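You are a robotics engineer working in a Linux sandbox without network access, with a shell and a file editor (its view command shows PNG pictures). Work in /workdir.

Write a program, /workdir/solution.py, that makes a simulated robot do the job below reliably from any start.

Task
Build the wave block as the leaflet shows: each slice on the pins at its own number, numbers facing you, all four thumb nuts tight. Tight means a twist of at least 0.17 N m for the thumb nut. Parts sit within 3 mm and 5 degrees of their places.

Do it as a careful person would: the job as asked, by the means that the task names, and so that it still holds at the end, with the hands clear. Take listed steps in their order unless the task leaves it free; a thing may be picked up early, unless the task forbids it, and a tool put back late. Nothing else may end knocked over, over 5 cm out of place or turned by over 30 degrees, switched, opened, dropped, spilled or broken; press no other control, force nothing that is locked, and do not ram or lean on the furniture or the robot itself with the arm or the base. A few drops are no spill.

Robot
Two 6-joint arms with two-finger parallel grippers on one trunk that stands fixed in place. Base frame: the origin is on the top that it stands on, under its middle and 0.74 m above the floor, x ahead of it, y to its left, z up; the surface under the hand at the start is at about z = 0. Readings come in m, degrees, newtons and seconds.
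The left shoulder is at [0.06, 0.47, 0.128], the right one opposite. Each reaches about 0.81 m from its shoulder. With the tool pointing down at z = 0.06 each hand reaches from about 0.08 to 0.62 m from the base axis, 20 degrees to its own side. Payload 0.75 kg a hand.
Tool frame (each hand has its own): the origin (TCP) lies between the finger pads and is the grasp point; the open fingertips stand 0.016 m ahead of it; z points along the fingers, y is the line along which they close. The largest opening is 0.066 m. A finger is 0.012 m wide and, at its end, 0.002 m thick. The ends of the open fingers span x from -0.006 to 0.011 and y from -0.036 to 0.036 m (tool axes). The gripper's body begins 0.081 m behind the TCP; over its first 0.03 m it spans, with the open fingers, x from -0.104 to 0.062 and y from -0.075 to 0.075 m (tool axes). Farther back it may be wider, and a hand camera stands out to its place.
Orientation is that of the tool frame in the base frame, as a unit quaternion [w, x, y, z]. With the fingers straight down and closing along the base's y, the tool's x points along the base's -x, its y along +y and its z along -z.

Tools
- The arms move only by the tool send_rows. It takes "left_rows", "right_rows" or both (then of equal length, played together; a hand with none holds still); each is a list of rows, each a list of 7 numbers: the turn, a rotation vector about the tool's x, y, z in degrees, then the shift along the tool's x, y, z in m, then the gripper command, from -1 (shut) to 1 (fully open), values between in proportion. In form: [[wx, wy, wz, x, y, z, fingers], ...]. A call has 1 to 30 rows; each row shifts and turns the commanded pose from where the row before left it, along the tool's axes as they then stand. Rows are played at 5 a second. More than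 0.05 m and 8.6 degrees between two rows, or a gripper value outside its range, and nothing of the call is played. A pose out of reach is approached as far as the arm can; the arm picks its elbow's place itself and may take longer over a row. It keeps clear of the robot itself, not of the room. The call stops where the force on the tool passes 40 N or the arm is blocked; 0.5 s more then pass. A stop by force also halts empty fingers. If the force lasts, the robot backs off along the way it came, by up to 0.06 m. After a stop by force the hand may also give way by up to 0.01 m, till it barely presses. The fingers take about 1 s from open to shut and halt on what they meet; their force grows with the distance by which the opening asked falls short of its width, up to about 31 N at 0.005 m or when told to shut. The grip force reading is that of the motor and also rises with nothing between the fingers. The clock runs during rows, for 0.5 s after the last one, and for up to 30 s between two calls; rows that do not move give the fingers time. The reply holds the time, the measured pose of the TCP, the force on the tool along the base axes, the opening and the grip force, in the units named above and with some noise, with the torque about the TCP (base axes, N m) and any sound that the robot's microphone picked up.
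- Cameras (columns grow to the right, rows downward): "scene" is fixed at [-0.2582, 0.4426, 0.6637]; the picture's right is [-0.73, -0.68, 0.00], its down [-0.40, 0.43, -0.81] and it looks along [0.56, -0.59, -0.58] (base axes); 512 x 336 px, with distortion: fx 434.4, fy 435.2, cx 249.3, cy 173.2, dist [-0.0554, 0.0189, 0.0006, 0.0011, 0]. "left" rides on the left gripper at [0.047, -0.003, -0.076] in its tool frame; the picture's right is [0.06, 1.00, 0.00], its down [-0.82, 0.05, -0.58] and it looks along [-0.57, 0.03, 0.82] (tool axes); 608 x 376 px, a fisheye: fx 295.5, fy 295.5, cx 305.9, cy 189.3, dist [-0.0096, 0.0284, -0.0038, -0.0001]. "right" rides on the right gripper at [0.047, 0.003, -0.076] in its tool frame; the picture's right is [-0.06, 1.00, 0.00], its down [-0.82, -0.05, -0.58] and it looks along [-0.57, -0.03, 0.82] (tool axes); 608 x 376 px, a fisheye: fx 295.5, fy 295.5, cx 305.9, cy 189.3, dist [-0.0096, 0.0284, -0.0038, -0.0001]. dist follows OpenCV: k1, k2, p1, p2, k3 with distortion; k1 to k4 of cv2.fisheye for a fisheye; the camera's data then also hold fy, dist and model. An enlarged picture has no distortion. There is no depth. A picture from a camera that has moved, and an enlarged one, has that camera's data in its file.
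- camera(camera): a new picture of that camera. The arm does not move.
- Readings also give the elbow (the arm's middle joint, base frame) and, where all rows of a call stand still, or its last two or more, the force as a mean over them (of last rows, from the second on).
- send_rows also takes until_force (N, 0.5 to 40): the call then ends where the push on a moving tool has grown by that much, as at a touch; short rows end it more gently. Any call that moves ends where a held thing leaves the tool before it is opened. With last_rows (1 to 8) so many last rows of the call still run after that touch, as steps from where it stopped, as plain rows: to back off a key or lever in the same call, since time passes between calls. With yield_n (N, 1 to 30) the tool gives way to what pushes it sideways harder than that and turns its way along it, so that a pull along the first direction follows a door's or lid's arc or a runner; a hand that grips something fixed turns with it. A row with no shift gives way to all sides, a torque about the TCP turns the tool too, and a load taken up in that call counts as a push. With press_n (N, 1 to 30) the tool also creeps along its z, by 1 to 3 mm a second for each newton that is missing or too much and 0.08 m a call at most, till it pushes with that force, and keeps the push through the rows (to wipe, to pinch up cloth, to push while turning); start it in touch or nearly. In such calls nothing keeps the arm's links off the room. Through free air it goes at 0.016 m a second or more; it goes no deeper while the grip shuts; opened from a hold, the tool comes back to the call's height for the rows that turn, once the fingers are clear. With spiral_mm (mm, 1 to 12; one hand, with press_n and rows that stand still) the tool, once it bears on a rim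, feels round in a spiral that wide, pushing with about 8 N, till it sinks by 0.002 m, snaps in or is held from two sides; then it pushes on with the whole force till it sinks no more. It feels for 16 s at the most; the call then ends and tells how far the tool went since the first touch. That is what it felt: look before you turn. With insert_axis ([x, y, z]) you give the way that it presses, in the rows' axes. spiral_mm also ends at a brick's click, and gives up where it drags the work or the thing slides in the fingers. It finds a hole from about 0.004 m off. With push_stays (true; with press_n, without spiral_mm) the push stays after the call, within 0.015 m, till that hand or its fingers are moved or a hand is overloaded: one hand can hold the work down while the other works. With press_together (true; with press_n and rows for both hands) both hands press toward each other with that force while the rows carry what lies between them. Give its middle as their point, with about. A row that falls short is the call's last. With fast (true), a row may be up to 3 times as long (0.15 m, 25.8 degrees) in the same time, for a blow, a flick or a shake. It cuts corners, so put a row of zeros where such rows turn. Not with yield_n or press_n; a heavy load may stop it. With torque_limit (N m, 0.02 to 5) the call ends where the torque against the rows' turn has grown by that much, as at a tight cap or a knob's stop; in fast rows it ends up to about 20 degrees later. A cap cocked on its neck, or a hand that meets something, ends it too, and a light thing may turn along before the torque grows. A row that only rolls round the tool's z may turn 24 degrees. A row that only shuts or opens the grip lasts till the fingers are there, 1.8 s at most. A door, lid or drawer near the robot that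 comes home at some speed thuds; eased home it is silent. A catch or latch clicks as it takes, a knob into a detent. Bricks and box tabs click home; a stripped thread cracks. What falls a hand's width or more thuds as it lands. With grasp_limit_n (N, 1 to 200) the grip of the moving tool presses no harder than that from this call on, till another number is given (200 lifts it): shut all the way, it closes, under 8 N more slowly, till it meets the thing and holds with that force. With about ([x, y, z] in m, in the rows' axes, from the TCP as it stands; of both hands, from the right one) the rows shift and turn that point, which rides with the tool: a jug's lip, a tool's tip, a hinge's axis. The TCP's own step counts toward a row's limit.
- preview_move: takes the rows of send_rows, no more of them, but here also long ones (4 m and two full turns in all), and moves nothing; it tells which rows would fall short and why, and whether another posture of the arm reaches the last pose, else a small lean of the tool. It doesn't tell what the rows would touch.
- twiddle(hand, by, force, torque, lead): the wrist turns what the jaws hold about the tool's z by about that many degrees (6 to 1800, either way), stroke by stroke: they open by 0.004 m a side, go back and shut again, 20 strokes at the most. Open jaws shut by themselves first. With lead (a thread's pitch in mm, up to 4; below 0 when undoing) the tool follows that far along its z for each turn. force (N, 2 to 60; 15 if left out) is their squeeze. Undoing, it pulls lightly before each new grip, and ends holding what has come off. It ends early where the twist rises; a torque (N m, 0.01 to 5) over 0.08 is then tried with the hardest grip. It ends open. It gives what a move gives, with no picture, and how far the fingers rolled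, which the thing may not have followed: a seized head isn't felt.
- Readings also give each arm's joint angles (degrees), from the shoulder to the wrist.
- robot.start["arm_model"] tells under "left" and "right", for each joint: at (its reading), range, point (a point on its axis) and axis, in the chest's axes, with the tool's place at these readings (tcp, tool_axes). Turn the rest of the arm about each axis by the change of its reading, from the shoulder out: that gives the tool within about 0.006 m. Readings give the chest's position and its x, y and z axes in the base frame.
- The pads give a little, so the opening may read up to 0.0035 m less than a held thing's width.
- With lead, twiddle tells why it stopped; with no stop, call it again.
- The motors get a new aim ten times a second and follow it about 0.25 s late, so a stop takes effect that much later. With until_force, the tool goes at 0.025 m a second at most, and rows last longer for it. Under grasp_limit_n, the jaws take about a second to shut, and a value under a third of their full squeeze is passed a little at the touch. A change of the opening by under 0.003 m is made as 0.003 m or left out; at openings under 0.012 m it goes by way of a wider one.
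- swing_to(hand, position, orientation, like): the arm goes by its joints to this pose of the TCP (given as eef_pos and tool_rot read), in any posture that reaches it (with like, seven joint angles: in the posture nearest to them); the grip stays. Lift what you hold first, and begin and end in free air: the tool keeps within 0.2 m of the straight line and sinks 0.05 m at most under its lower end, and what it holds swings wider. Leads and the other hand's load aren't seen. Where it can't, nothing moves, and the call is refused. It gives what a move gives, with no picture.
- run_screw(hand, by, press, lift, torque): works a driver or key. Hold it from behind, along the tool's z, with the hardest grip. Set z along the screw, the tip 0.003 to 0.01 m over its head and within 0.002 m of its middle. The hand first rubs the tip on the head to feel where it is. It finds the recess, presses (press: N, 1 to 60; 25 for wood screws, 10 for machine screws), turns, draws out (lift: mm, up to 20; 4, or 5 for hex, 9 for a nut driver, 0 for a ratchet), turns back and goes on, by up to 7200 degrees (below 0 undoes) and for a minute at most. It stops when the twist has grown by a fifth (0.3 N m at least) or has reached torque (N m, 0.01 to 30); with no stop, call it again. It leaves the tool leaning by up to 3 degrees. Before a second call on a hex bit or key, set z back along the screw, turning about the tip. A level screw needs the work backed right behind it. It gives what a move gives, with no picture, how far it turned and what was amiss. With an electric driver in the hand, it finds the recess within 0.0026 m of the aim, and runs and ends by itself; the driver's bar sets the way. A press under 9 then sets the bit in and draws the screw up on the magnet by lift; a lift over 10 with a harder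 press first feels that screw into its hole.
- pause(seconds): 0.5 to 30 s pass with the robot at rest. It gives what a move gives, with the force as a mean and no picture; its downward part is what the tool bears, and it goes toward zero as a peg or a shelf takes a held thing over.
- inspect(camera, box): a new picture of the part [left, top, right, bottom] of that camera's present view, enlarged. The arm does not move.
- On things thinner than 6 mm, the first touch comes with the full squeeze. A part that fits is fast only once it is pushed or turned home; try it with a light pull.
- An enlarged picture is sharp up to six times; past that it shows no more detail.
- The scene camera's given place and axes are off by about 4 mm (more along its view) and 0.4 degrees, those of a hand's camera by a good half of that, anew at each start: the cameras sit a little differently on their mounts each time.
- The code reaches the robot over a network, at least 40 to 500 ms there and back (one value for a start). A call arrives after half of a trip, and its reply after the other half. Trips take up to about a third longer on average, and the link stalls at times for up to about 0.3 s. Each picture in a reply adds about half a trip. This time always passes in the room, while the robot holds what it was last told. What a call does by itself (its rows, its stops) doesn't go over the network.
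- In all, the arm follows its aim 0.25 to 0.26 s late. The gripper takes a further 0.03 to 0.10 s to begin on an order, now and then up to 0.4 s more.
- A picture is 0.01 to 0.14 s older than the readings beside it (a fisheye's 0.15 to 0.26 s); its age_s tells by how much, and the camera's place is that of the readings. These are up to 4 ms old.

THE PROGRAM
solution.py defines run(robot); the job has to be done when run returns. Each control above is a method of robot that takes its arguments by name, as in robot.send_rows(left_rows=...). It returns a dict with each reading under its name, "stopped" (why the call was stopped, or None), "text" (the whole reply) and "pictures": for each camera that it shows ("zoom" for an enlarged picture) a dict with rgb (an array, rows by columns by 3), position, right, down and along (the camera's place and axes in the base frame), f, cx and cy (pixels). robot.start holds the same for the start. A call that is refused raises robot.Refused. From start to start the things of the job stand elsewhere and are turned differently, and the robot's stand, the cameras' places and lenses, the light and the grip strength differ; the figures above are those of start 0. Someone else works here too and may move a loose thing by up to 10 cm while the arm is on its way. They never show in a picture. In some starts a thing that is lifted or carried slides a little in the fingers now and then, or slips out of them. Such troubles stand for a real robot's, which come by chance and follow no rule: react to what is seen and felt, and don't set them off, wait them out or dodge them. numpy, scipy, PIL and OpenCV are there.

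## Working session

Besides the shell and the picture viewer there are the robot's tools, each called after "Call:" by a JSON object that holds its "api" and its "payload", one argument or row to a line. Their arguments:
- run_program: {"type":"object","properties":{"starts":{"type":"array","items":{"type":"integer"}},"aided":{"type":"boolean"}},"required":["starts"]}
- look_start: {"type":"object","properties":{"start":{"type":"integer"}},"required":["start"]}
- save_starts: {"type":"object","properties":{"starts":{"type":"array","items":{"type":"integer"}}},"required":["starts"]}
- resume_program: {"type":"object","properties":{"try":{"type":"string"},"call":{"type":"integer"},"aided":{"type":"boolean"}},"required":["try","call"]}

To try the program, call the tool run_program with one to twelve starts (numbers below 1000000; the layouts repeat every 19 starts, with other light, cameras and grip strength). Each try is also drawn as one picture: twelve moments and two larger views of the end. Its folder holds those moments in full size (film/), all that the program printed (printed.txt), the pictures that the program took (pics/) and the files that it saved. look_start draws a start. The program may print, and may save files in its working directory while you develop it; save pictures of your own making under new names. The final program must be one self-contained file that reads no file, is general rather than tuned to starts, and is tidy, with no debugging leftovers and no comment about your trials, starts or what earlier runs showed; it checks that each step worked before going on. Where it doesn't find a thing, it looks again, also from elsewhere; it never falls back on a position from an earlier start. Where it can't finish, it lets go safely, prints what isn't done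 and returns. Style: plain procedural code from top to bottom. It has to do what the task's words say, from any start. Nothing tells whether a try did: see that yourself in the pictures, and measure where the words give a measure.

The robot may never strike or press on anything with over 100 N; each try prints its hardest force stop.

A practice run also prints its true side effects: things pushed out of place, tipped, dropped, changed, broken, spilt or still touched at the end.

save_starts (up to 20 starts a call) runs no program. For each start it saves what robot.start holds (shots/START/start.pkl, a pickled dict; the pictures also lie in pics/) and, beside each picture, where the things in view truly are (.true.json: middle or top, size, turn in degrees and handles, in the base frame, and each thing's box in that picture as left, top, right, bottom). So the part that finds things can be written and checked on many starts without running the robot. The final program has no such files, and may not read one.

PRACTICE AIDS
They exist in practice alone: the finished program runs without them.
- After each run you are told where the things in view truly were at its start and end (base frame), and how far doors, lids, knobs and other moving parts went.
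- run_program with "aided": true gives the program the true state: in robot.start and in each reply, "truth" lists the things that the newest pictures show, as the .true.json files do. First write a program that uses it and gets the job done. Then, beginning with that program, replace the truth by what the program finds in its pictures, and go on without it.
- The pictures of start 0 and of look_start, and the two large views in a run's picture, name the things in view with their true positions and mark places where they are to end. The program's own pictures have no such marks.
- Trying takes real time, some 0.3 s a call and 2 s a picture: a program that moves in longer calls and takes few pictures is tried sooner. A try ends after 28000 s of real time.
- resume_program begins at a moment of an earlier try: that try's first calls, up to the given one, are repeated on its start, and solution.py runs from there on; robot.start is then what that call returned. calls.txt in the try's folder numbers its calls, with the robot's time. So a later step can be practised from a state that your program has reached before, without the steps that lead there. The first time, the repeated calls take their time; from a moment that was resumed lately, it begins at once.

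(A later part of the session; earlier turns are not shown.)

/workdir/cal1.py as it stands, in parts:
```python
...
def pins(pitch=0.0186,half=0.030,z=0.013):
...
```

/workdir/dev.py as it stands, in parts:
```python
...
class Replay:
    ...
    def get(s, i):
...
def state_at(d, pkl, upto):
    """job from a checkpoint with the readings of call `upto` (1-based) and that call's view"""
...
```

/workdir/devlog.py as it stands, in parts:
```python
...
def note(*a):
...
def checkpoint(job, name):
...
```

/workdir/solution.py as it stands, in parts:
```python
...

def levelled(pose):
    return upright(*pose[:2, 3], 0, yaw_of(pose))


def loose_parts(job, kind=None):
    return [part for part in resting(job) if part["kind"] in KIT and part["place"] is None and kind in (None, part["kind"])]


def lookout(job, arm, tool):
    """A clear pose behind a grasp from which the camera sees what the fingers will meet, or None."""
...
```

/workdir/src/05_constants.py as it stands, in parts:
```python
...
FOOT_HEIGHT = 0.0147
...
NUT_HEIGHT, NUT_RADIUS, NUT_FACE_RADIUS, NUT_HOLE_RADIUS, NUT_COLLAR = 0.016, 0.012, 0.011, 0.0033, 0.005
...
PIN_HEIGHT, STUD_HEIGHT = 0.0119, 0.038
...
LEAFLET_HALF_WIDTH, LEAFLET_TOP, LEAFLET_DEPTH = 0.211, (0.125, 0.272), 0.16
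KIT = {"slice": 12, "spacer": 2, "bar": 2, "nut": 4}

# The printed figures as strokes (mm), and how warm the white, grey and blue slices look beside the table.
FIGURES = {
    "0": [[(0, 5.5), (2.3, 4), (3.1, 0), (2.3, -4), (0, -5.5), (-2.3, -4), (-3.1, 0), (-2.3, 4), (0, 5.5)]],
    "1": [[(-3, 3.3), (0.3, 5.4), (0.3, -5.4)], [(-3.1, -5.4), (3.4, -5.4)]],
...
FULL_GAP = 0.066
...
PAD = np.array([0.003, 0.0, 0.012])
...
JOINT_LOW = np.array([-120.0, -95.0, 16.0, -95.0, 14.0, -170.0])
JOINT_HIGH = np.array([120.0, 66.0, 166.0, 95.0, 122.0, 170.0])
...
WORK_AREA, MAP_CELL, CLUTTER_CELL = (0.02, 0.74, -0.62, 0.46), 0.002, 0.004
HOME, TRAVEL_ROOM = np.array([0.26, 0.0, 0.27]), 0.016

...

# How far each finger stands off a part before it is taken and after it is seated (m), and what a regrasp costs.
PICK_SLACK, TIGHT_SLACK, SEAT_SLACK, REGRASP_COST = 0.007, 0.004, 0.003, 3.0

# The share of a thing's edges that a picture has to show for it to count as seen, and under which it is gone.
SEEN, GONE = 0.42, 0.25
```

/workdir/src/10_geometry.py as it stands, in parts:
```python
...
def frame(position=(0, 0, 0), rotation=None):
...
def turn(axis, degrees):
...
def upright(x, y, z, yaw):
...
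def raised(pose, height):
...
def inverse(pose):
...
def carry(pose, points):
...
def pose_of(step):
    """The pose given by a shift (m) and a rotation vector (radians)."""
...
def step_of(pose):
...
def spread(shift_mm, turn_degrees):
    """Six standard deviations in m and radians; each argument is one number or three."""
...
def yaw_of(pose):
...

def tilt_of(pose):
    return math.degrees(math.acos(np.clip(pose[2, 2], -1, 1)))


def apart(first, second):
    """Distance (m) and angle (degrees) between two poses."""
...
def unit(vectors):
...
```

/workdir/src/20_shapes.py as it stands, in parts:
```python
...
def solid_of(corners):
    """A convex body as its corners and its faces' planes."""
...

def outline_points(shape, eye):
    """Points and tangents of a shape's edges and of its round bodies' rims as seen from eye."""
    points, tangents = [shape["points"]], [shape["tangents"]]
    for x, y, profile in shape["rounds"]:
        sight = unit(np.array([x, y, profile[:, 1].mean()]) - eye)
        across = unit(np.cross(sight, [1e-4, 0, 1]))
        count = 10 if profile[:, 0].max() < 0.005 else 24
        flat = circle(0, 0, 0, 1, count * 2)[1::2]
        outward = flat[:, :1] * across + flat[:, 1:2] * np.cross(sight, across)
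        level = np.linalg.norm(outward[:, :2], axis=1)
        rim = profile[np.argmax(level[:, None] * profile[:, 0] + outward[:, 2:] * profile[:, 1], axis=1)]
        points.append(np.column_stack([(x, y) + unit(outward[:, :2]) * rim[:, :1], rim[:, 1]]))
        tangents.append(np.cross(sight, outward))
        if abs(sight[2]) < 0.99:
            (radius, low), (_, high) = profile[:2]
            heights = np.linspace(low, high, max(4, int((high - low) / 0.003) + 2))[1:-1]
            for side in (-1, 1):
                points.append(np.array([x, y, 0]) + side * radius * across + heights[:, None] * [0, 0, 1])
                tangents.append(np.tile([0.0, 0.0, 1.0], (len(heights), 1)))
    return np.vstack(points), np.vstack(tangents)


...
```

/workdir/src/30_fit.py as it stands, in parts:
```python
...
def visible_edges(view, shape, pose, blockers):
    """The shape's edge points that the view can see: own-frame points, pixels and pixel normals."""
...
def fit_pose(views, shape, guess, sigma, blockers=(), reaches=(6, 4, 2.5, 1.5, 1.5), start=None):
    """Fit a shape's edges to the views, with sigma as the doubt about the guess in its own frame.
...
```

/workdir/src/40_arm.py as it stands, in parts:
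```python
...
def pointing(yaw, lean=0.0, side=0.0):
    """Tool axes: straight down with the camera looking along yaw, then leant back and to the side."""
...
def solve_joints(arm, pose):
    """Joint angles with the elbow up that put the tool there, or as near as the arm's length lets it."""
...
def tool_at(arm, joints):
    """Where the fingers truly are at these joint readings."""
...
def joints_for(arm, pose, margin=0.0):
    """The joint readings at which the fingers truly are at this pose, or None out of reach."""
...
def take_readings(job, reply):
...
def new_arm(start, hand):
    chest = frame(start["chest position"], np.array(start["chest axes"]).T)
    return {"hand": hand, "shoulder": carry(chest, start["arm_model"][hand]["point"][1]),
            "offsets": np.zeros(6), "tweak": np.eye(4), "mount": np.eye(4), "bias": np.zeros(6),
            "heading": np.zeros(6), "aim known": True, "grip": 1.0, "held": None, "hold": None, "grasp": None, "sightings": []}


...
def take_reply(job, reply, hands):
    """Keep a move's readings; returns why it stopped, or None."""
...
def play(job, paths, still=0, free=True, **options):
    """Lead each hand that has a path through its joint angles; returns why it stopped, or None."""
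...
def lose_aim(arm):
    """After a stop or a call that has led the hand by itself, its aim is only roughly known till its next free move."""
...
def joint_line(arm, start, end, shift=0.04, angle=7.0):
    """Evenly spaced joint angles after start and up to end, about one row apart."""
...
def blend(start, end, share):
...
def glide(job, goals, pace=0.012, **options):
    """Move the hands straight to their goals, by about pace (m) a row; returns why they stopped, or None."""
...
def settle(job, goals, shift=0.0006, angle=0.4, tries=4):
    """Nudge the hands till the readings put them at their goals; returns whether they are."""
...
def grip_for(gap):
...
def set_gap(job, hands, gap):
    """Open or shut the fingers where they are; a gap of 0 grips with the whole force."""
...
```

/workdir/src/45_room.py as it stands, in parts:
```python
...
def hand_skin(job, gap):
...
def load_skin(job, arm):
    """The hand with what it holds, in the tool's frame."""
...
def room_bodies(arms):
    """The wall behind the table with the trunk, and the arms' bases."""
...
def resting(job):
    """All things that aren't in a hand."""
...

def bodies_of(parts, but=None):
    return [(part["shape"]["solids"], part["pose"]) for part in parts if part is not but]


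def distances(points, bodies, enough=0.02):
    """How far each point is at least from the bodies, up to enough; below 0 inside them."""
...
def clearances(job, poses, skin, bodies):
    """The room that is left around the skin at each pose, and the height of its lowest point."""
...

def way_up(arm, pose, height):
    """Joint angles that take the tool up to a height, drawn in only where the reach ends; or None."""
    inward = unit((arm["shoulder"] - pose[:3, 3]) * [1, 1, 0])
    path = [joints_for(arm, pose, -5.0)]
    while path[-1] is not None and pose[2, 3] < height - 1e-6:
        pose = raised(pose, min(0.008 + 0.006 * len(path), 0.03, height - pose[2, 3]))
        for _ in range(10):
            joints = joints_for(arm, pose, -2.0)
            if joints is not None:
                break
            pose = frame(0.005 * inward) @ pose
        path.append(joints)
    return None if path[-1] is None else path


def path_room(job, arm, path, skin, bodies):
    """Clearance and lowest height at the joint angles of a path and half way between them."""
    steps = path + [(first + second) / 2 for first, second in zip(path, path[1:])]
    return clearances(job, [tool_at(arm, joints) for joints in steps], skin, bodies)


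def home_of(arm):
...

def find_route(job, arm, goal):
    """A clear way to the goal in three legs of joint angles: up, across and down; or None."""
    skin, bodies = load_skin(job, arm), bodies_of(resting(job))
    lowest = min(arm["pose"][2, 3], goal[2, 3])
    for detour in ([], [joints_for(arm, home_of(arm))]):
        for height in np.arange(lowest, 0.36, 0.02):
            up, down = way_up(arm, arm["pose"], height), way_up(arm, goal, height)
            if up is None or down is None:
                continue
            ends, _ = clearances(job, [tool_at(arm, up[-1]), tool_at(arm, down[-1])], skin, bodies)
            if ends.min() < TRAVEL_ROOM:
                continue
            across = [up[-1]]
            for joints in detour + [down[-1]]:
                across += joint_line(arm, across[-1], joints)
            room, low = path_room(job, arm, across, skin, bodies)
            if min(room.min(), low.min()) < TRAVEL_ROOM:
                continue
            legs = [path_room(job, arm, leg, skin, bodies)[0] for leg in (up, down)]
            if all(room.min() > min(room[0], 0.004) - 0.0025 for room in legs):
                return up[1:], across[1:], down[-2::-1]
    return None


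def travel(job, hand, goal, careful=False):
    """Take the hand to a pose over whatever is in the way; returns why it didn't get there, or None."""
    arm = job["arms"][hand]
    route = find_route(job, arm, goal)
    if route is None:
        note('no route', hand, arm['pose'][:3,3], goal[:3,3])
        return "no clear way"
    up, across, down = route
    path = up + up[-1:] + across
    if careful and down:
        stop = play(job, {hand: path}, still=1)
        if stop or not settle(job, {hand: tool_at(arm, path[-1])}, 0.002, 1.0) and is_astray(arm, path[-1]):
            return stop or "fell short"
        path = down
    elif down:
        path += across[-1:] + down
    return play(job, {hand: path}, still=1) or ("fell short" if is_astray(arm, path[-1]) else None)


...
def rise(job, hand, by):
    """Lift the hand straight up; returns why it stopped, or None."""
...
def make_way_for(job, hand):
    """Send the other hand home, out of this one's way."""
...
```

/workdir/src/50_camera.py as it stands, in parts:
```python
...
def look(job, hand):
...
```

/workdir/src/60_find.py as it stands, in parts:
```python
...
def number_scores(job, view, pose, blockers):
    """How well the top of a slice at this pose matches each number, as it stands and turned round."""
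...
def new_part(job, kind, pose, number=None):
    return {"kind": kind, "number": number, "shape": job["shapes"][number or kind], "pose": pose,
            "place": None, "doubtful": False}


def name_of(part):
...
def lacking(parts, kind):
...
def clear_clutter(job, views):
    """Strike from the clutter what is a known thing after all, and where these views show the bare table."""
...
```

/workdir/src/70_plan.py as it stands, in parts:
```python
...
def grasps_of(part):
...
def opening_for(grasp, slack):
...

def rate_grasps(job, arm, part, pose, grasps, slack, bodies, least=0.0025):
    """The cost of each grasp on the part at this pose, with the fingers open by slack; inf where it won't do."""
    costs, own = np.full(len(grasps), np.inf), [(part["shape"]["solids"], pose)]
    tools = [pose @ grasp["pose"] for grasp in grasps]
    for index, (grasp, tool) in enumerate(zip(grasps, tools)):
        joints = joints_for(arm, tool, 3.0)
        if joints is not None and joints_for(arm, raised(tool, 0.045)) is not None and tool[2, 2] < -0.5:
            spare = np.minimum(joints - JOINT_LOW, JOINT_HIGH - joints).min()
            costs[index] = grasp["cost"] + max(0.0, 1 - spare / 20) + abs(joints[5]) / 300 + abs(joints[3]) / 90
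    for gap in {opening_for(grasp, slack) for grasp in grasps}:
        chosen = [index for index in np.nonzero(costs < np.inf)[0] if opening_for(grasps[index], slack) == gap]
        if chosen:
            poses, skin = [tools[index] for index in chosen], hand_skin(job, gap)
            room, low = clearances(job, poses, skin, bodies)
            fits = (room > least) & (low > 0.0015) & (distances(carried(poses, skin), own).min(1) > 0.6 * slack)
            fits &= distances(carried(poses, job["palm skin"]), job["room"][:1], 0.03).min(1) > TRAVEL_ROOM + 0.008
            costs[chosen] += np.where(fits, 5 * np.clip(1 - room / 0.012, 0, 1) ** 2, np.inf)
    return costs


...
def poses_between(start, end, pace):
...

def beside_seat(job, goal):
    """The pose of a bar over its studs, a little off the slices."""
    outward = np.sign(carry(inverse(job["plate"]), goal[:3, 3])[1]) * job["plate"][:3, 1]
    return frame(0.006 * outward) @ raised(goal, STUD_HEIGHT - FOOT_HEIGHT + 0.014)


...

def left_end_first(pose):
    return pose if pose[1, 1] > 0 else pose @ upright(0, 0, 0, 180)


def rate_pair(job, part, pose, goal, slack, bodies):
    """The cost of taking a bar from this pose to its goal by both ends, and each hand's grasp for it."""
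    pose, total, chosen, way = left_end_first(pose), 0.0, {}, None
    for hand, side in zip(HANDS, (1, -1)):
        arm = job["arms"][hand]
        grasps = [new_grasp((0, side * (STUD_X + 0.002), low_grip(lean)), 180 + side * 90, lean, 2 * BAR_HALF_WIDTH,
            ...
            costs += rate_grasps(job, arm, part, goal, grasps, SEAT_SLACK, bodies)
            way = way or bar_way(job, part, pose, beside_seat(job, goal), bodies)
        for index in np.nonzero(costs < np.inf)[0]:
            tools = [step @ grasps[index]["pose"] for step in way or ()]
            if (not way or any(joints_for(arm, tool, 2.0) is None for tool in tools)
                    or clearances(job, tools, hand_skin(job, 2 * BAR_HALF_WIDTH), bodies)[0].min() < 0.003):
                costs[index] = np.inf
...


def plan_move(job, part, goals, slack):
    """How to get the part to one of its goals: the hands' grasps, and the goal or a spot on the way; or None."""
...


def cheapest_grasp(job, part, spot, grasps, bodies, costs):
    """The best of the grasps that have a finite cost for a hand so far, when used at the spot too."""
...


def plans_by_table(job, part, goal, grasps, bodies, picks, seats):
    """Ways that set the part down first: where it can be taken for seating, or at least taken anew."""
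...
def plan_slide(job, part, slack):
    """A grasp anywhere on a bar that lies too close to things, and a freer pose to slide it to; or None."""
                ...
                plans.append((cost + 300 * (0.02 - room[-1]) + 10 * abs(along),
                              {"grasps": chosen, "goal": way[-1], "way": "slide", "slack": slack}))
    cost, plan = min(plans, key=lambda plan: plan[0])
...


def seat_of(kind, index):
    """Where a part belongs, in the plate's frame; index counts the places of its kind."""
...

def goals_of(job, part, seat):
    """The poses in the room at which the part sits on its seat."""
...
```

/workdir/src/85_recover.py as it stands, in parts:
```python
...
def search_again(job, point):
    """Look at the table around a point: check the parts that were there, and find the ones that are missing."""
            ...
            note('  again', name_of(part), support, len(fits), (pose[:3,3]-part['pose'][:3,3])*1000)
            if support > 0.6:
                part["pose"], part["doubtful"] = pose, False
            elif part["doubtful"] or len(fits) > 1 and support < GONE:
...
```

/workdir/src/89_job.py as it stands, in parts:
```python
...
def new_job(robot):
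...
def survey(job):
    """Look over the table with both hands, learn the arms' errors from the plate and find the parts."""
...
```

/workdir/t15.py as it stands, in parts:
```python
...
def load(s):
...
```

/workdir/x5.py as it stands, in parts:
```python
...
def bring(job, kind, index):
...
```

```bash
cd /workdir; cat runs/014_start0/notes.txt | cut -c1-160 | paste - - | sed 's/\[[0-9]*\] *lag/lag/; s/miss.*//'
```

```text
[1]    t 925.60 pos [192.99   2.8   66.98] j6 -16.33 gap 21.40 F [-1.41 -6.68  0.13] T [ 0.11 -0.09  0.34] grip 31.30 	lag 1.43 
[2]    t 926.90 pos [193.01   2.44  66.98] j6 -12.99 gap 21.40 F [-2.4  -9.39 -0.95] T [ 0.13 -0.09  0.35] grip 31.30 	lag 1.07 
[3]    t 928.10 pos [192.93   2.87  66.98] j6 -10.68 gap 21.80 F [ 0.17 -0.08  3.06] T [-0.27  0.05  0.38] grip 30.80 	lag 1.75 
[4]    t 929.40 pos [192.94   2.51  66.99] j6 -7.97 gap 22.10 F [-1.65 -5.69 -0.02] T [ 0.   -0.21  0.4 ] grip 31.10 	lag 2.03 
[5]    t 930.60 pos [192.77   2.66  66.99] j6 -4.36 gap 22.20 F [-0.39 -0.88  2.78] T [-0.29  0.09  0.4 ] grip 31.10 	lag 1.41 
[6]    t 931.90 pos [192.7    2.59  66.99] j6 -1.34 gap 22.60 F [-0.23 -1.11  3.76] T [-0.24  0.12  0.42] grip 31.10 	lag 1.38 
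[7]    t 933.10 pos [192.42   2.13  66.79] j6 1.63 gap 22.60 F [0.27 0.62 6.24] T [-0.27  0.18  0.4 ] grip 30.40 	lag 1.39 
[8]    t 934.30 pos [192.25   1.76  66.79] j6 4.55 gap 22.70 F [-1.45 -4.51  4.36] T [-0.19  0.06  0.36] grip 30.70 	lag 1.46 
[9]    t 935.60 pos [191.88   1.6   66.9 ] j6 8.07 gap 22.20 F [-1.75 -4.57  6.75] T [-0.34  0.12  0.22] grip 31.10 	lag 0.94 
[10]    t 936.80 pos [191.41   1.14  66.91] j6 11.13 gap 22.10 F [-3.42 -8.89  1.71] T [0.01 0.04 0.11] grip 30.80 	lag 0.87 
[11]    t 938.00 pos [190.85   0.87  67.01] j6 14.20 gap 21.60 F [-2.56 -5.35  6.93] T [-0.38  0.04  0.18] grip 31.10 	lag 0.79 
[12]    t 939.20 pos [190.38   0.49  67.01] j6 17.15 gap 21.30 F [ -4.78 -12.06   0.09] T [ 0.11 -0.09  0.21] grip 30.80 	lag 0.83 
[13]    t 940.40 pos [190.02   0.42  66.82] j6 19.78 gap 21.00 F [ -4.95 -10.06   3.79] T [-0.23  0.08  0.3 ] grip 31.10 	lag 1.19 
[14]    t 941.70 pos [189.55   0.15  66.82] j6 22.73 gap 21.00 F [ -4.85 -10.47   3.67] T [-0.13  0.07  0.32] grip 31.00 	lag 1.23 
[15]    t 942.90 pos [189.09  -0.03  66.92] j6 25.39 gap 21.00 F [ -5.21 -13.87   1.67] T [0.07 0.04 0.34] grip 30.80 	lag 1.57 
[16]    t 944.20 pos [188.73  -0.21  66.93] j6 28.43 gap 21.00 F [ -5.37 -13.99   1.47] T [-0.22  0.15  0.41] grip 31.50 	lag 1.52 
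[17]    t 945.50 pos [188.08  -0.19  66.94] j6 32.07 gap 20.30 F [ -6.06 -13.34   6.07] T [-0.19  0.15  0.25] grip 31.20 	lag 0.87 
[18]    t 946.70 pos [187.71  -0.27  66.94] j6 34.42 gap 20.30 F [ -7.21 -16.33   3.88] T [-0.1   0.16  0.35] grip 31.30 	lag 1.52 
[19]    t 947.90 pos [187.25  -0.56  66.94] j6 37.29 gap 20.20 F [ -6.15 -11.97   4.46] T [-0.43  0.12  0.41] grip 30.80 	lag 1.65 
[20]    t 949.10 pos [187.09  -0.35  66.93] j6 39.80 gap 20.20 F [ -5.36 -10.35   2.98] T [-0.4   0.25  0.55] grip 31.60 	lag 2.14 
[21]    t 950.40 pos [186.83  -0.05  66.93] j6 42.58 gap 20.20 F [ -5.31 -10.62   3.14] T [-0.28  0.32  0.62] grip 31.40 	lag 2.35 
[22]    t 951.60 pos [186.48   0.46  66.82] j6 45.38 gap 20.00 F [-5.27 -8.34  4.69] T [-0.42  0.24  0.66] grip 30.20 	lag 2.55 
[23]    t 952.80 pos [184.87   0.87  67.22] j6 51.16 gap 17.60 F [ -7.72 -11.05   5.06] T [ 0.02 -0.06 -0.1 ] grip 30.90 	lag -0.24 
[24]    t 954.10 pos [184.22   1.27  67.03] j6 54.21 gap 17.00 F [ -9.73 -15.22   0.4 ] T [ 0.08 -0.01 -0.11] grip 30.90 	lag -0.28 
[25]    t 955.30 pos [183.76   1.47  67.12] j6 56.71 gap 16.30 F [ -9.15 -12.23   0.26] T [-0.07  0.08  0.03] grip 31.30 	lag 0.22 
[26]    t 956.50 pos [183.3    1.87  67.22] j6 59.58 gap 16.00 F [ -8.92 -10.48   0.56] T [-0.27  0.    0.04] grip 31.00 	lag 0.35 
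[27]    t 957.80 pos [182.84   2.16  67.22] j6 62.26 gap 15.40 F [-8.77 -9.92  1.32] T [-0.11  0.09  0.06] grip 30.90 	lag 0.67 
[28]    t 959.00 pos [182.67   2.26  67.22] j6 64.24 gap 15.40 F [-7.71 -8.23  1.44] T [-0.27  0.11  0.39] grip 31.20 	lag 1.69 
[29]    t 960.20 pos [182.51   2.45  67.22] j6 66.91 gap 15.40 F [-7.57 -6.57  3.75] T [-0.32  0.17  0.45] grip 30.50 	lag 2.03 
[30]    t 961.40 pos [182.36   2.74  67.21] j6 69.91 gap 15.40 F [-7.79 -6.19  3.51] T [-0.25  0.16  0.47] grip 30.80 	lag 2.03 
[31]    t 962.60 pos [180.45   4.81  67.59] j6 75.29 gap 10.60 F [-8.82 -4.09  4.13] T [-0.18  0.13 -0.13] grip 30.70 	lag -0.35 
[32]    t 963.90 pos [180.29   5.49  67.59] j6 77.84 gap 9.80 F [-8.22 -1.57  6.07] T [-0.25  0.07 -0.07] grip 31.30 	lag 0.11 
[33]    t 965.10 pos [180.02   5.97  67.58] j6 80.64 gap 9.00 F [-9.89 -6.24 -0.1 ] T [ 0.15  0.1  -0.04] grip 31.00 	lag 0.31 
[34]    t 966.40 pos [179.57   6.55  67.57] j6 83.79 gap 8.20 F [-10.4   -8.08  -0.31] T [ 0.2   0.1  -0.05] grip 31.10 	lag 0.17 
[35]    t 967.60 pos [179.51   7.02  67.57] j6 86.70 gap 7.50 F [-9.9  -4.66  0.13] T [-0.04  0.09  0.02] grip 31.20 	lag 0.26 
[36]    t 968.80 pos [179.64   7.3   67.56] j6 89.27 gap 7.20 F [-8.12  1.4   3.3 ] T [-0.21  0.18  0.07] grip 30.80 	lag 0.70 
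[37] stopped: stopped in row 3 (right hand): the held thing left the tool; the commanded pose is now the measured one	[37]    t 970.40 pos [178.8   11.35  68.21] j6 92.46 gap 0.00 F [-6.61  9.09  0.29] T [-0.01 -0.05 -0.01] grip 24.60 
lag 0.52 
lag -0.15 
lag 0.21 
lag 0.12 
lag -0.32 
[42]   nut at [-0.3  -0.05  0.6   0.05 -0.03 -0.01] 0.70 79 in tool [-3.61 -0.94 24.89]	
```

```bash
cd /workdir; tail -32 runs/010_start4/notes.txt | cut -c1-220; ls runs/010_start4; python3 - <<'E'
import pickle,glob
for d in sorted(glob.glob('/workdir/runs/010_*')):
    L=pickle.load(open(d+'/log.pkl','rb'))['log']
    R=[e['reply'] for e in L if 'reply' in e and 'left_eef_pos' in e['reply']]
    print(d[-12:],len(L),R[-1]['t'],int(L[-1]['real']-L[0]['real']),max(r['left_grasp_force'] for r in R),max(r['right_grasp_force'] for r in R), L[0]['real']%100000)
E
cat t15.py t13.py
```

```text
[382]   hold [ 0.37 -0.64  3.59 -2.44  0.    0.12] 0.50 122
[382]   plate [ 0.34 -0.43  1.28 -0.38  0.04  0.07] 0.56 551
[383]   hold [ 0.65  0.19 -2.17 -0.49 -0.07 -0.19] 0.82 76
[383]   plate [-0.16 -0.09  0.07 -0.27  0.08  0.05] 0.64 453
[384]   off [-0.28 -0.55 29.75] [-0.55  0.64 31.79] [-4.1  7.  -2.9] [0.  2.  1.9]
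[385]   off [-0.74 -0.33 27.16] [-0.05  0.67 26.33] [ 2.3 -7.1 -0.2] [1.1 2.6 2.8]
[386]   enter [-0.03 -0.58 18.74] [ 0.45  0.71 17.58] [ 0.4 -4.3  1.5] [0.5 2.3 2.6]
[387]   down [ 0.2  -0.99 -1.2 ] [ 0.26  0.67 -0.99] [ 0.  -1.8  2.4] [-1.5  0.8 13.9]
[391]   plate [ 0.68 -0.19  0.86 -0.12  0.02  0.08] 0.57 743
[391]   seated [ 0.6  -0.6  -0.3   0.35  0.02  0.09] 0.73 108
[392]   plate [ 0.24  0.1  -1.48 -0.3   0.21  0.05] 0.63 684
[392]   seated [ 0.45  0.53 -0.62  0.03  0.11  0.01] 0.74 116
[392] checkpoint bar0
[392] plan a bar [ 0.43 -0.15] last cost 7.53 [('left', -25, 14), ('right', 0, 14)]
[394]   refit a bar [ 1.86 -0.03  0.02] -0.92 0.03 166 126
[401]   again a bar 0.08 3 [ 1.23 -0.07  0.82]
[401] search_again [ 0.43 -0.15] 3 [('a bar', [0.46, -0.073], 0.96)]
[401] checkpoint again
[401] plan a bar [ 0.46 -0.07] last cost 5.59 [('left', 0, 14), ('right', 0, 14)]
[403]   refit a bar [ 0.1  -1.74 -1.29] 0.06 0.88 120 126
[404]    settle 0 [ 0.36  0.9  -0.36] 0.27
[406]   refit a bar [-0.2  -0.63 -0.27] -0.07 0.87 80 81
[406]    settle 0 [-0.24  0.99 -1.46] 0.46
[407]    settle 1 [-0.15 -1.29  0.21] 0.12
[408]    settle 2 [-0.04  0.21  2.32] 0.56
[409]    settle 3 [-0.05  1.   -0.87] 0.20
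[411]   refit a bar [-0.02  2.68 -1.45] -0.08 0.91 121 126
[412]    settle 0 [-0.04  0.15 -1.37] 0.07
[414]   refit a bar [-0.03  0.44 -1.42] -0.00 0.86 78 80
[414]    settle 0 [0.14 0.1  0.24] 0.23
[415] gripped a bar [13.9, 13.9] 14.00
[415] FAILED while holding [(0.0139, array([0.46308739, 0.07385716, 0.02117497])), (0.0139, array([ 0.45695573, -0.22158447,  0.01997731]))]
calls.txt
film
film.png
job_again_401.pkl
job_bar0_392.pkl
job_bar_381.pkl
job_slice0_75.pkl
job_slice10_316.pkl
job_slice11_333.pkl
job_slice1_107.pkl
job_slice2_124.pkl
job_slice3_155.pkl
job_slice4_176.pkl
job_slice5_209.pkl
job_slice6_245.pkl
job_slice7_262.pkl
job_slice8_279.pkl
job_slice9_295.pkl
job_spacer0_351.pkl
job_spacer1_367.pkl
job_survey_56.pkl
log.pkl
notes.txt
pics
printed.txt
solution.py
s/010_start0 480 757.2 1236 31.5 31.6 80766.98239445686
/010_start11 321 559.1 843 33.7 33.5 80760.30270338058
/010_start18 83 126.7 237 32.7 32.4 80768.49548912048
s/010_start2 86 131.8 249 33.2 33.4 80714.31610608101
s/010_start4 418 825.2 1270 25.7 25.6 80720.55835485458
s/010_start5 86 134.5 243 33.1 33.5 80769.47087669373
s/010_start6 275 466.7 744 20.0 20.5 80714.66677069664
s/010_start9 89 134.6 256 31.2 31.4 80715.9221842289
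exec(open('dev.py').read()); exec(open('x5.py').read())
def load(s):
    job=pickle.load(open(f'runs/006_start{s}/job.pkl','rb')); job['room']=room_bodies(job['arms'])
    for p in job['parts']: p['doubtful']=False
    return job
if __name__=='__main__':
  for s in map(int,sys.argv[1:]):
    job=load(s); print('== start',s)
    for k in KIT:
      for i in range(KIT[k]):
        p=choose_part(job,k,i)
        if p is None: continue
        goals=goals_of(job,p,seat_of(k,i)); t=time.time()
        for it in range(4 if k!='slice' else 0):
            pl=plan_move(job,p,goals,PICK_SLACK) or plan_move(job,p,goals,TIGHT_SLACK) or (plan_slide(job,p,TIGHT_SLACK) if k=='bar' else None)
            if pl is None: print('NO PLAN',p['pose'][:2,3]); break
            if pl['way']=='seat': break
            p['pose']=pl['goal']
        p['pose']=goals[0]; p['place']=seat_of(k,i)
        if time.time()-t>3: print('    time',round(time.time()-t,1))
exec(open('dev.py').read()); ims=[]
note=lambda *a:None
for s in map(int,sys.argv[1:]):
    old=pickle.load(open(f'runs/006_start{s}/cal.pkl','rb')); t=time.time()
    job=new_job(Replay(f'runs/006_start{s}')); t1=time.time()-t
    for h in HANDS: job['arms'][h].update(old['arms'][h])
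    job['plate']=old['plate']; job['views']=old['views']
    for h in HANDS: learn_table_tone(job,h)
    L=find_leaflet(job,job['views']); job['fixtures']=[new_part(job,'plate',job['plate'])]+([L] if L else [])
    job['parts']=P=search(job,job['views'],WORK_AREA,[]); t2=time.time()
    map_clutter(job,job['views'])
    print(s,t1,{k:sum(p['kind']==k for p in P) for k in KIT},t2-t,time.time()-t2,len(job['finger skin']),len(job['palm skin']))
    im=cv2.applyColorMap(((job['clutter']>0)*60+job['clutter']/0.18*190).astype(np.uint8),cv2.COLORMAP_HOT); im=cv2.resize(im,None,fx=2,fy=2,interpolation=cv2.INTER_NEAREST)
    for so,po in bodies_of(resting(job))+job['room']:
        for q in so:
            c=carry(po,q['corners']); cv2.polylines(im,[cv2.convexHull(((c[:,1::-1]-(WORK_AREA[2],WORK_AREA[0]))/0.002).astype(np.int32))],True,(0,255,0))
    ims.append(np.ascontiguousarray(im[::-1,::-1])); job.pop('robot'); job['views']=[]; pickle.dump(job,open(f'runs/006_start{s}/job.pkl','wb'))
mont(ims,'v/%s.png'%('a' if sys.argv[1]=='0' else 'b'),2)
```

```bash
cd /workdir; cat > t32.py <<'E'
exec(open('dev.py').read()); exec(open('x5.py').read().split('def nut_test')[0])
d='runs/010_start4'; job,_=state_at(d,d+'/job_again_401.pkl',400); job['robot'].i=401
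_bw=bar_way
def bar_way(job,part,start,end,bodies):
    w=_bw(job,part,start,end,bodies); print('bar_way',start[:3,3],yaw_of(start),tilt_of(start),end[:3,3],None if w is None else (len(w),max(p[2,3] for p in w))); globals()['W']=w; globals()['S']=start; return w
try: bring(job,'bar',1)
except End as e: print(e)
for h,a in job['arms'].items():
    print(h,a['joints'],[None if j is None else int(j[2]) for j in [joints_for(a,p@inverse(S)@a['pose'],-3) for p in W or ()]])
    print([solve_joints(a,p@inverse(S)@a['pose']).round(0).tolist() for p in (W or ())[::4]])
E
python3 t32.py | tail -22
```

```text
bar_way [0.18 0.02 0.  ] 0.0 0.0 [ 0.31 -0.14  0.07] (28, np.float64(0.12579999999999997))
bar_way [0.18 0.02 0.  ] -20.0 0.0 [ 0.31 -0.14  0.07] (28, np.float64(0.12579999999999997))
bar_way [0.4  0.02 0.  ] 0.0 0.0 [ 0.31 -0.14  0.07] (27, np.float64(0.12579999999999997))
[0] plan a bar [ 0.46 -0.07] last cost 5.59 [('left', 0, 14), ('right', 0, 14)]
[2]   refit a bar [ 0.1  -1.74 -1.29] 0.06 0.88 120 126
[3]    settle 0 [ 0.36  0.9  -0.36] 0.27
[5]   refit a bar [-0.2  -0.63 -0.27] -0.07 0.87 80 81
[5]    settle 0 [-0.24  0.99 -1.46] 0.46
[6]    settle 1 [-0.15 -1.29  0.21] 0.12
[7]    settle 2 [-0.04  0.21  2.32] 0.56
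[8]    settle 3 [-0.05  1.   -0.87] 0.20
[10]   refit a bar [-0.02  2.68 -1.45] -0.08 0.91 121 126
[11]    settle 0 [-0.04  0.15 -1.37] 0.07
[13]   refit a bar [-0.03  0.44 -1.42] -0.00 0.86 78 80
[13]    settle 0 [0.14 0.1  0.24] 0.23
[14] gripped a bar [13.9, 13.9] 14.00
bar_way [ 0.46 -0.07 -0.  ] -1.0103200074498362 0.14533259747080993 [ 0.31 -0.14  0.07] (26, np.float64(0.12579999999999997))
[14] FAILED while holding [(0.0139, array([0.46, 0.07, 0.02])), (0.0139, array([ 0.46, -0.22,  0.02]))]
left [-44.85  50.57  49.21   0.92  79.74  46.77] [47, 46, 44, 41, 38, 35, 31, 24, None, None, 26, 32, 37, 40, 43, 45, 47, 48, 49, 49, 49, 51, 53, 55, 57, 59]
[[-45.0, 50.0, 47.0, 0.0, 83.0, 46.0], [-45.0, 49.0, 38.0, 0.0, 93.0, 46.0], [-45.0, 57.0, 11.0, 0.0, 111.0, 47.0], [-50.0, 44.0, 36.0, 0.0, 99.0, 41.0], [-58.0, 39.0, 46.0, 0.0, 95.0, 32.0], [-62.0, 38.0, 48.0, 0.0, 94.0, 28.0], [-62.0, 38.0, 57.0, 0.0, 85.0, 28.0]]
right [ 30.84  29.91  87.16   2.23  63.5  -56.35] [86, 85, 84, 82, 81, 79, 77, 76, 73, 73, 79, 84, 89, 94, 98, 102, 106, 110, 113, 113, 113, 115, 116, 118, 119, 121]
[[32.0, 29.0, 86.0, -0.0, 65.0, -57.0], [32.0, 25.0, 81.0, -0.0, 74.0, -57.0], [32.0, 23.0, 74.0, -0.0, 83.0, -57.0], [33.0, 12.0, 90.0, -0.0, 78.0, -57.0], [34.0, -1.0, 107.0, -0.0, 74.0, -56.0], [35.0, -7.0, 114.0, -0.0, 74.0, -55.0], [35.0, -4.0, 120.0, -0.0, 64.0, -55.0]]
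```

```bash
cd /workdir; cp -r src src_old2; python3 - <<'E'
def sub(path, old, new):
    s=open(path).read(); assert s.count(old)==1, (path, old, s.count(old)); open(path,'w').write(s.replace(old,new))
def between(path, a, b, new):
    s=open(path).read(); i=s.index(a); j=s.index(b,i) if b else len(s); open(path,'w').write(s[:i]+new+s[j:])

# constants
sub('src/05_constants.py','HOME, TRAVEL_ROOM = np.array([0.26, 0.0, 0.27]), 0.016','HOME, TRAVEL_ROOM, TRAVEL_HEIGHT = np.array([0.26, 0.0, 0.27]), 0.016, 0.105')
sub('src/05_constants.py','''}


# How far each''','''}

# How far each''')
open('src/05_constants.py','a').write('''
# Turning a nut: the TCP's height over the bar and the fingers' opening (m), and the strokes to choose from (degrees).
NUT_TOOL_HEIGHT, NUT_GAP, STROKES = 0.023, 0.031, (135, 90, 45)

# Twists as they are read, with the wrist's friction (N m): a nut that has come down, is tight, and needs no more.
SNUG, TIGHT, FIRM = 0.14, 0.21, 0.30
''')
sub('src/05_constants.py','KIT = {"slice": 12, "spacer": 2, "bar": 2, "nut": 4}\n','''KIT = {"slice": 12, "spacer": 2, "bar": 2, "nut": 4}

# How high over its seat each kind of part meets its pins or studs (m).
ENTRY = {"slice": PIN_HEIGHT, "spacer": STUD_HEIGHT, "bar": STUD_HEIGHT - FOOT_HEIGHT, "nut": STUD_HEIGHT - 2 * FOOT_HEIGHT}
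''')
# shapes
sub('src/20_shapes.py','def outline_points(shape, eye):','''def shape_about(shape, origin):
    """The same shape with its origin at this point."""
    return {"points": shape["points"] - origin, "tangents": shape["tangents"],
            "solids": [solid_of(solid["corners"] - origin) for solid in shape["solids"]],
            "rounds": [(x - origin[0], y - origin[1], profile - [0, origin[2]]) for x, y, profile in shape["rounds"]]}


def outline_points(shape, eye):''')
# arm
sub('src/40_arm.py','''"heading": np.zeros(6), "aim known": True, "grip": 1.0, "held": None, "hold": None, "grasp": None, "sightings": []}''',
'''"heading": np.zeros(6), "aim known": True, "grip": 1.0, "held": None, "hold": None, "grasp": None,
            "sightings": [], "failures": []}''')
open('src/40_arm.py','a').write('''

def roll(job, hand, degrees, gap, pace, **options):
    """Set the fingers, then roll the tool about its own axis by pace degrees a row; returns why it stopped, or None."""
    arm = job["arms"][hand]
    arm["grip"], count = grip_for(gap), int(abs(degrees) / pace - 1e-6) + 1
    arm["aim"] = arm["aim"] @ frame(rotation=turn("z", degrees))
    rows = [[0.0] * 6 + [arm["grip"]]] + [[0.0, 0.0, float(degrees / count), 0.0, 0.0, 0.0, arm["grip"]]] * count
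    return take_reply(job, job["robot"].send_rows(**{hand + "_rows": rows}, **options), [hand])
''')
# room
between('src/45_room.py','def way_up(','def path_room(','''def way_up(arm, pose, height, back=0.0):
    """Joint angles that draw the tool back and take it up to a height, inward where the reach ends; or None."""
    inward = unit((arm["shoulder"] - pose[:3, 3]) * [1, 1, 0])
    path = [joints_for(arm, pose, -5.0)]
    for _ in range(round(back / 0.01)):
        pose = pose @ frame((0, 0, -0.01))
        path.append(joints_for(arm, pose, -2.0))
    while path[-1] is not None and pose[2, 3] < height - 1e-6:
        pose = raised(pose, min(0.008 + 0.006 * len(path), 0.03, height - pose[2, 3]))
        for _ in range(10):
            joints = joints_for(arm, pose, -2.0)
            if joints is not None:
                break
            pose = frame(0.005 * inward) @ pose
        path.append(joints)
    return None if any(joints is None for joints in path) else path


''')
between('src/45_room.py','def find_route(','def travel(','''def way_out(job, arm, pose, height, backs, skin, bodies):
    """A clear way from a pose up to a height at which there is room to travel, or None."""
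    for back in backs:
        leg = way_up(arm, pose, height, back)
        if leg and clearances(job, [tool_at(arm, leg[-1])], skin, bodies)[0][0] >= TRAVEL_ROOM:
            room = path_room(job, arm, leg, skin, bodies)[0]
            if room.min() > min(room[0], 0.004) - 0.0025:
                return leg
    return None


def find_route(job, arm, goal):
    """A clear way to the goal in three legs of joint angles: up, across and down; or None."""
    skin, bodies = load_skin(job, arm), bodies_of(resting(job))
    ends, home = [arm["pose"], goal], joints_for(arm, home_of(arm))
    safe = TRAVEL_HEIGHT if np.linalg.norm((goal - arm["pose"])[:2, 3]) > 0.06 else TRAVEL_ROOM
    for floor, backs, detour in ((safe, [0.0], []), (safe, [0.0, 0.03], []), (safe, [0.0, 0.03], [home]),
                                 (TRAVEL_ROOM, [0.0, 0.03, 0.06], [])):
        lowest = [max(end[2, 3], end[2, 3] + floor + 0.001 - carry(end, skin)[:, 2].min()) for end in ends]
        for height in np.arange(min(lowest), 0.37, 0.02):
            up, down = (way_out(job, arm, end, height, backs, skin, bodies) for end in ends)
            if up is None or down is None:
                continue
            across = [up[-1]]
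            for joints in detour + [down[-1]]:
                across += joint_line(arm, across[-1], joints)
            room, low = path_room(job, arm, across, skin, bodies)
            if room.min() >= TRAVEL_ROOM and low.min() >= floor:
                return up[1:], across[1:], down[-2::-1]
    return None


''')
# plan
between('src/70_plan.py','def rate_grasps(','    for gap in {opening','''def strain_of(arm, tool):
    """What it costs to work at this pose: near the joints' limits, stretched out, or where it has failed before."""
    joints, above = joints_for(arm, tool, 3.0), joints_for(arm, raised(tool, 0.045))
    if joints is None or above is None or above[2] < 22 or tool[2, 2] > -0.5:
        return np.inf
    spare = np.minimum(joints - JOINT_LOW, JOINT_HIGH - joints).min()
    failures = sum(np.abs(joints - failed).max() < 6 for failed in arm["failures"])
    return max(0.0, 1 - spare / 20) + max(0.0, 52 - joints[2]) / 4 + abs(joints[5]) / 300 + abs(joints[3]) / 90 + 3 * failures


def rate_grasps(job, arm, part, pose, grasps, slack, bodies, least=0.0025):
    """The cost of each grasp on the part at this pose, with the fingers open by slack; inf where it won't do."""
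    tools, own = [pose @ grasp["pose"] for grasp in grasps], [(part["shape"]["solids"], pose)]
    costs = np.array([grasp["cost"] + strain_of(arm, tool) for grasp, tool in zip(grasps, tools)])
''')
between('src/70_plan.py','def beside_seat(','def left_end_first(','''def over_seat(job, part, goal):
    """The pose from which a part is lowered onto its goal: over its pins or studs, and a little off the slices."""
    aside = {"slice": (0.003, 0, 0), "bar": (0, math.copysign(0.006, carry(inverse(job["plate"]), goal[:3, 3])[1]), 0)}
    return frame(job["plate"][:3, :3] @ aside.get(part["kind"], (0, 0, 0))) @ raised(goal, ENTRY[part["kind"]] + 0.013)


def bar_way(job, part, start, end, bodies):
    """A bar's poses up, across and down to the end, high enough to clear everything; or None."""
    stations = [levelled(start)] + poses_between(levelled(start), levelled(end), 0.02)
    heights, needs = np.arange(0.035, 0.2, 0.015), []
    for index, station in enumerate(stations):
        room = clearances(job, [raised(station, height) for height in heights], part["shape"]["skin"], bodies)[0]
        if room[-1] < TRAVEL_ROOM:
            return None
        gone = min(index, len(stations) - 1 - index) * 0.02
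        needs.append(max([min(0.035 + gone, TRAVEL_HEIGHT), *(heights[room < TRAVEL_ROOM] + 0.015)]))
    needs = np.array([start[2, 3]] + needs + [end[2, 3]])
    needs = np.max([needs[:-2], needs[1:-1], needs[2:]], axis=0)
    needs = np.minimum(np.maximum.accumulate(needs), np.maximum.accumulate(needs[::-1])[::-1])
    corners = [start] + [raised(station, need) for station, need in zip(stations, needs)]
    way = [pose for first, second in zip(corners, corners[1:]) for pose in poses_between(first, second, 0.021)]
    return way + way[-1:] + poses_between(way[-1], end, 0.012)


''')
sub('src/70_plan.py','bar_way(job, part, pose, beside_seat(job, goal), bodies)','bar_way(job, part, pose, over_seat(job, part, goal), bodies)')
sub('src/70_plan.py','''            if (not way or any(joints_for(arm, tool, 2.0) is None for tool in tools)
''','''            path = [joints_for(arm, tool, 2.0) for tool in tools]
            if (not way or any(joints is None or joints[2] < 27 for joints in path)
''')
between('src/70_plan.py','def plan_move(','def cheapest_grasp(','''def plan_strokes(job, arm, seat, bodies):
    """The longest stroke that the open fingers have room for round a nut's seat: its cost, first pose and angle."""
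    bearing = math.degrees(math.atan2(*(seat[:2, 3] - arm["shoulder"][:2])[::-1]))
    tools = [frame(seat[:3, 3] + [0, 0, NUT_TOOL_HEIGHT], pointing(bearing - angle)) for angle in range(-150, 151, 5)]
    room = clearances(job, tools, hand_skin(job, NUT_GAP), bodies)[0]
    sideways = clearances(job, [raised(tool, 0.005) for tool in tools], hand_skin(job, NUT_GAP), bodies)[0]
    for least in (0.003, 0.001):
        for stroke in STROKES:
            count = stroke // 5 + 3
            starts = [first for first in range(len(tools) - count) if room[first:first + count].min() > least]
            if starts:
                first = max(starts, key=lambda first: sideways[first:first + count].min() - 1e-5 * abs(first + count / 2 - 30))
                return strain_of(arm, tools[first + count // 2]) + 45 / stroke, tools[first], stroke
    return np.inf, None, 0


def rate_seats(job, arm, part, goal, grasps, bodies):
    """The cost of each grasp for putting the part in its place with one hand."""
    costs, seating = np.full(len(grasps), np.inf), [index for index, grasp in enumerate(grasps) if grasp["seats"]]
    if part["kind"] == "nut":
        costs[seating] = plan_strokes(job, arm, goal, bodies)[0]
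    elif seating:
        costs[seating] = rate_grasps(job, arm, part, goal, [grasps[index] for index in seating], SEAT_SLACK, bodies)
    return costs


def plan_move(job, part, goals, slack, direct=True):
    """How to get the part to one of its goals: the hands' grasps, and the goal or a spot on the way; or None."""
    arms, grasps, bodies = job["arms"], grasps_of(part), bodies_of(resting(job), part)
    picks, seats, plans = {}, {}, [(np.inf, {})]
    for hand, arm in arms.items():
        picks[hand] = rate_grasps(job, arm, part, part["pose"], grasps, slack, bodies)
        costs = np.array([rate_seats(job, arm, part, goal, grasps, bodies) for goal in goals])
        seats[hand], total = costs.min(0), picks[hand] + costs
        row, index = np.unravel_index(total.argmin(), total.shape)
        plans.append((total[row, index], {"grasps": {hand: grasps[index]}, "goal": goals[row], "way": "seat"}))
    least = min(costs.min() for costs in seats.values())
    if part["kind"] == "bar":
        part["pose"], least = left_end_first(part["pose"]), 2.0
        cost, pair = rate_pair(job, part, part["pose"], goals[0], slack, bodies)
        plans.append((cost, {"grasps": pair, "goal": goals[0], "way": "seat"}))
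    plans = plans if direct else plans[:1]
    if min(costs.min() for costs in picks.values()) + min(least, 50.0) + REGRASP_COST < min(plan[0] for plan in plans):
        plans += plans_by_table(job, part, goals[0], grasps, bodies, picks, seats)
    cost, plan = min(plans, key=lambda plan: plan[0])
    note('plan', name_of(part), part['pose'][:2,3], 'cost', float(cost), *([plan['way'], plan['goal'][:2,3], [(h, g['lean'], round(g['width']*1000)) for h,g in plan['grasps'].items()]] if plan else []))
    return dict(plan, part=part, slack=slack) if cost < np.inf else None


''')
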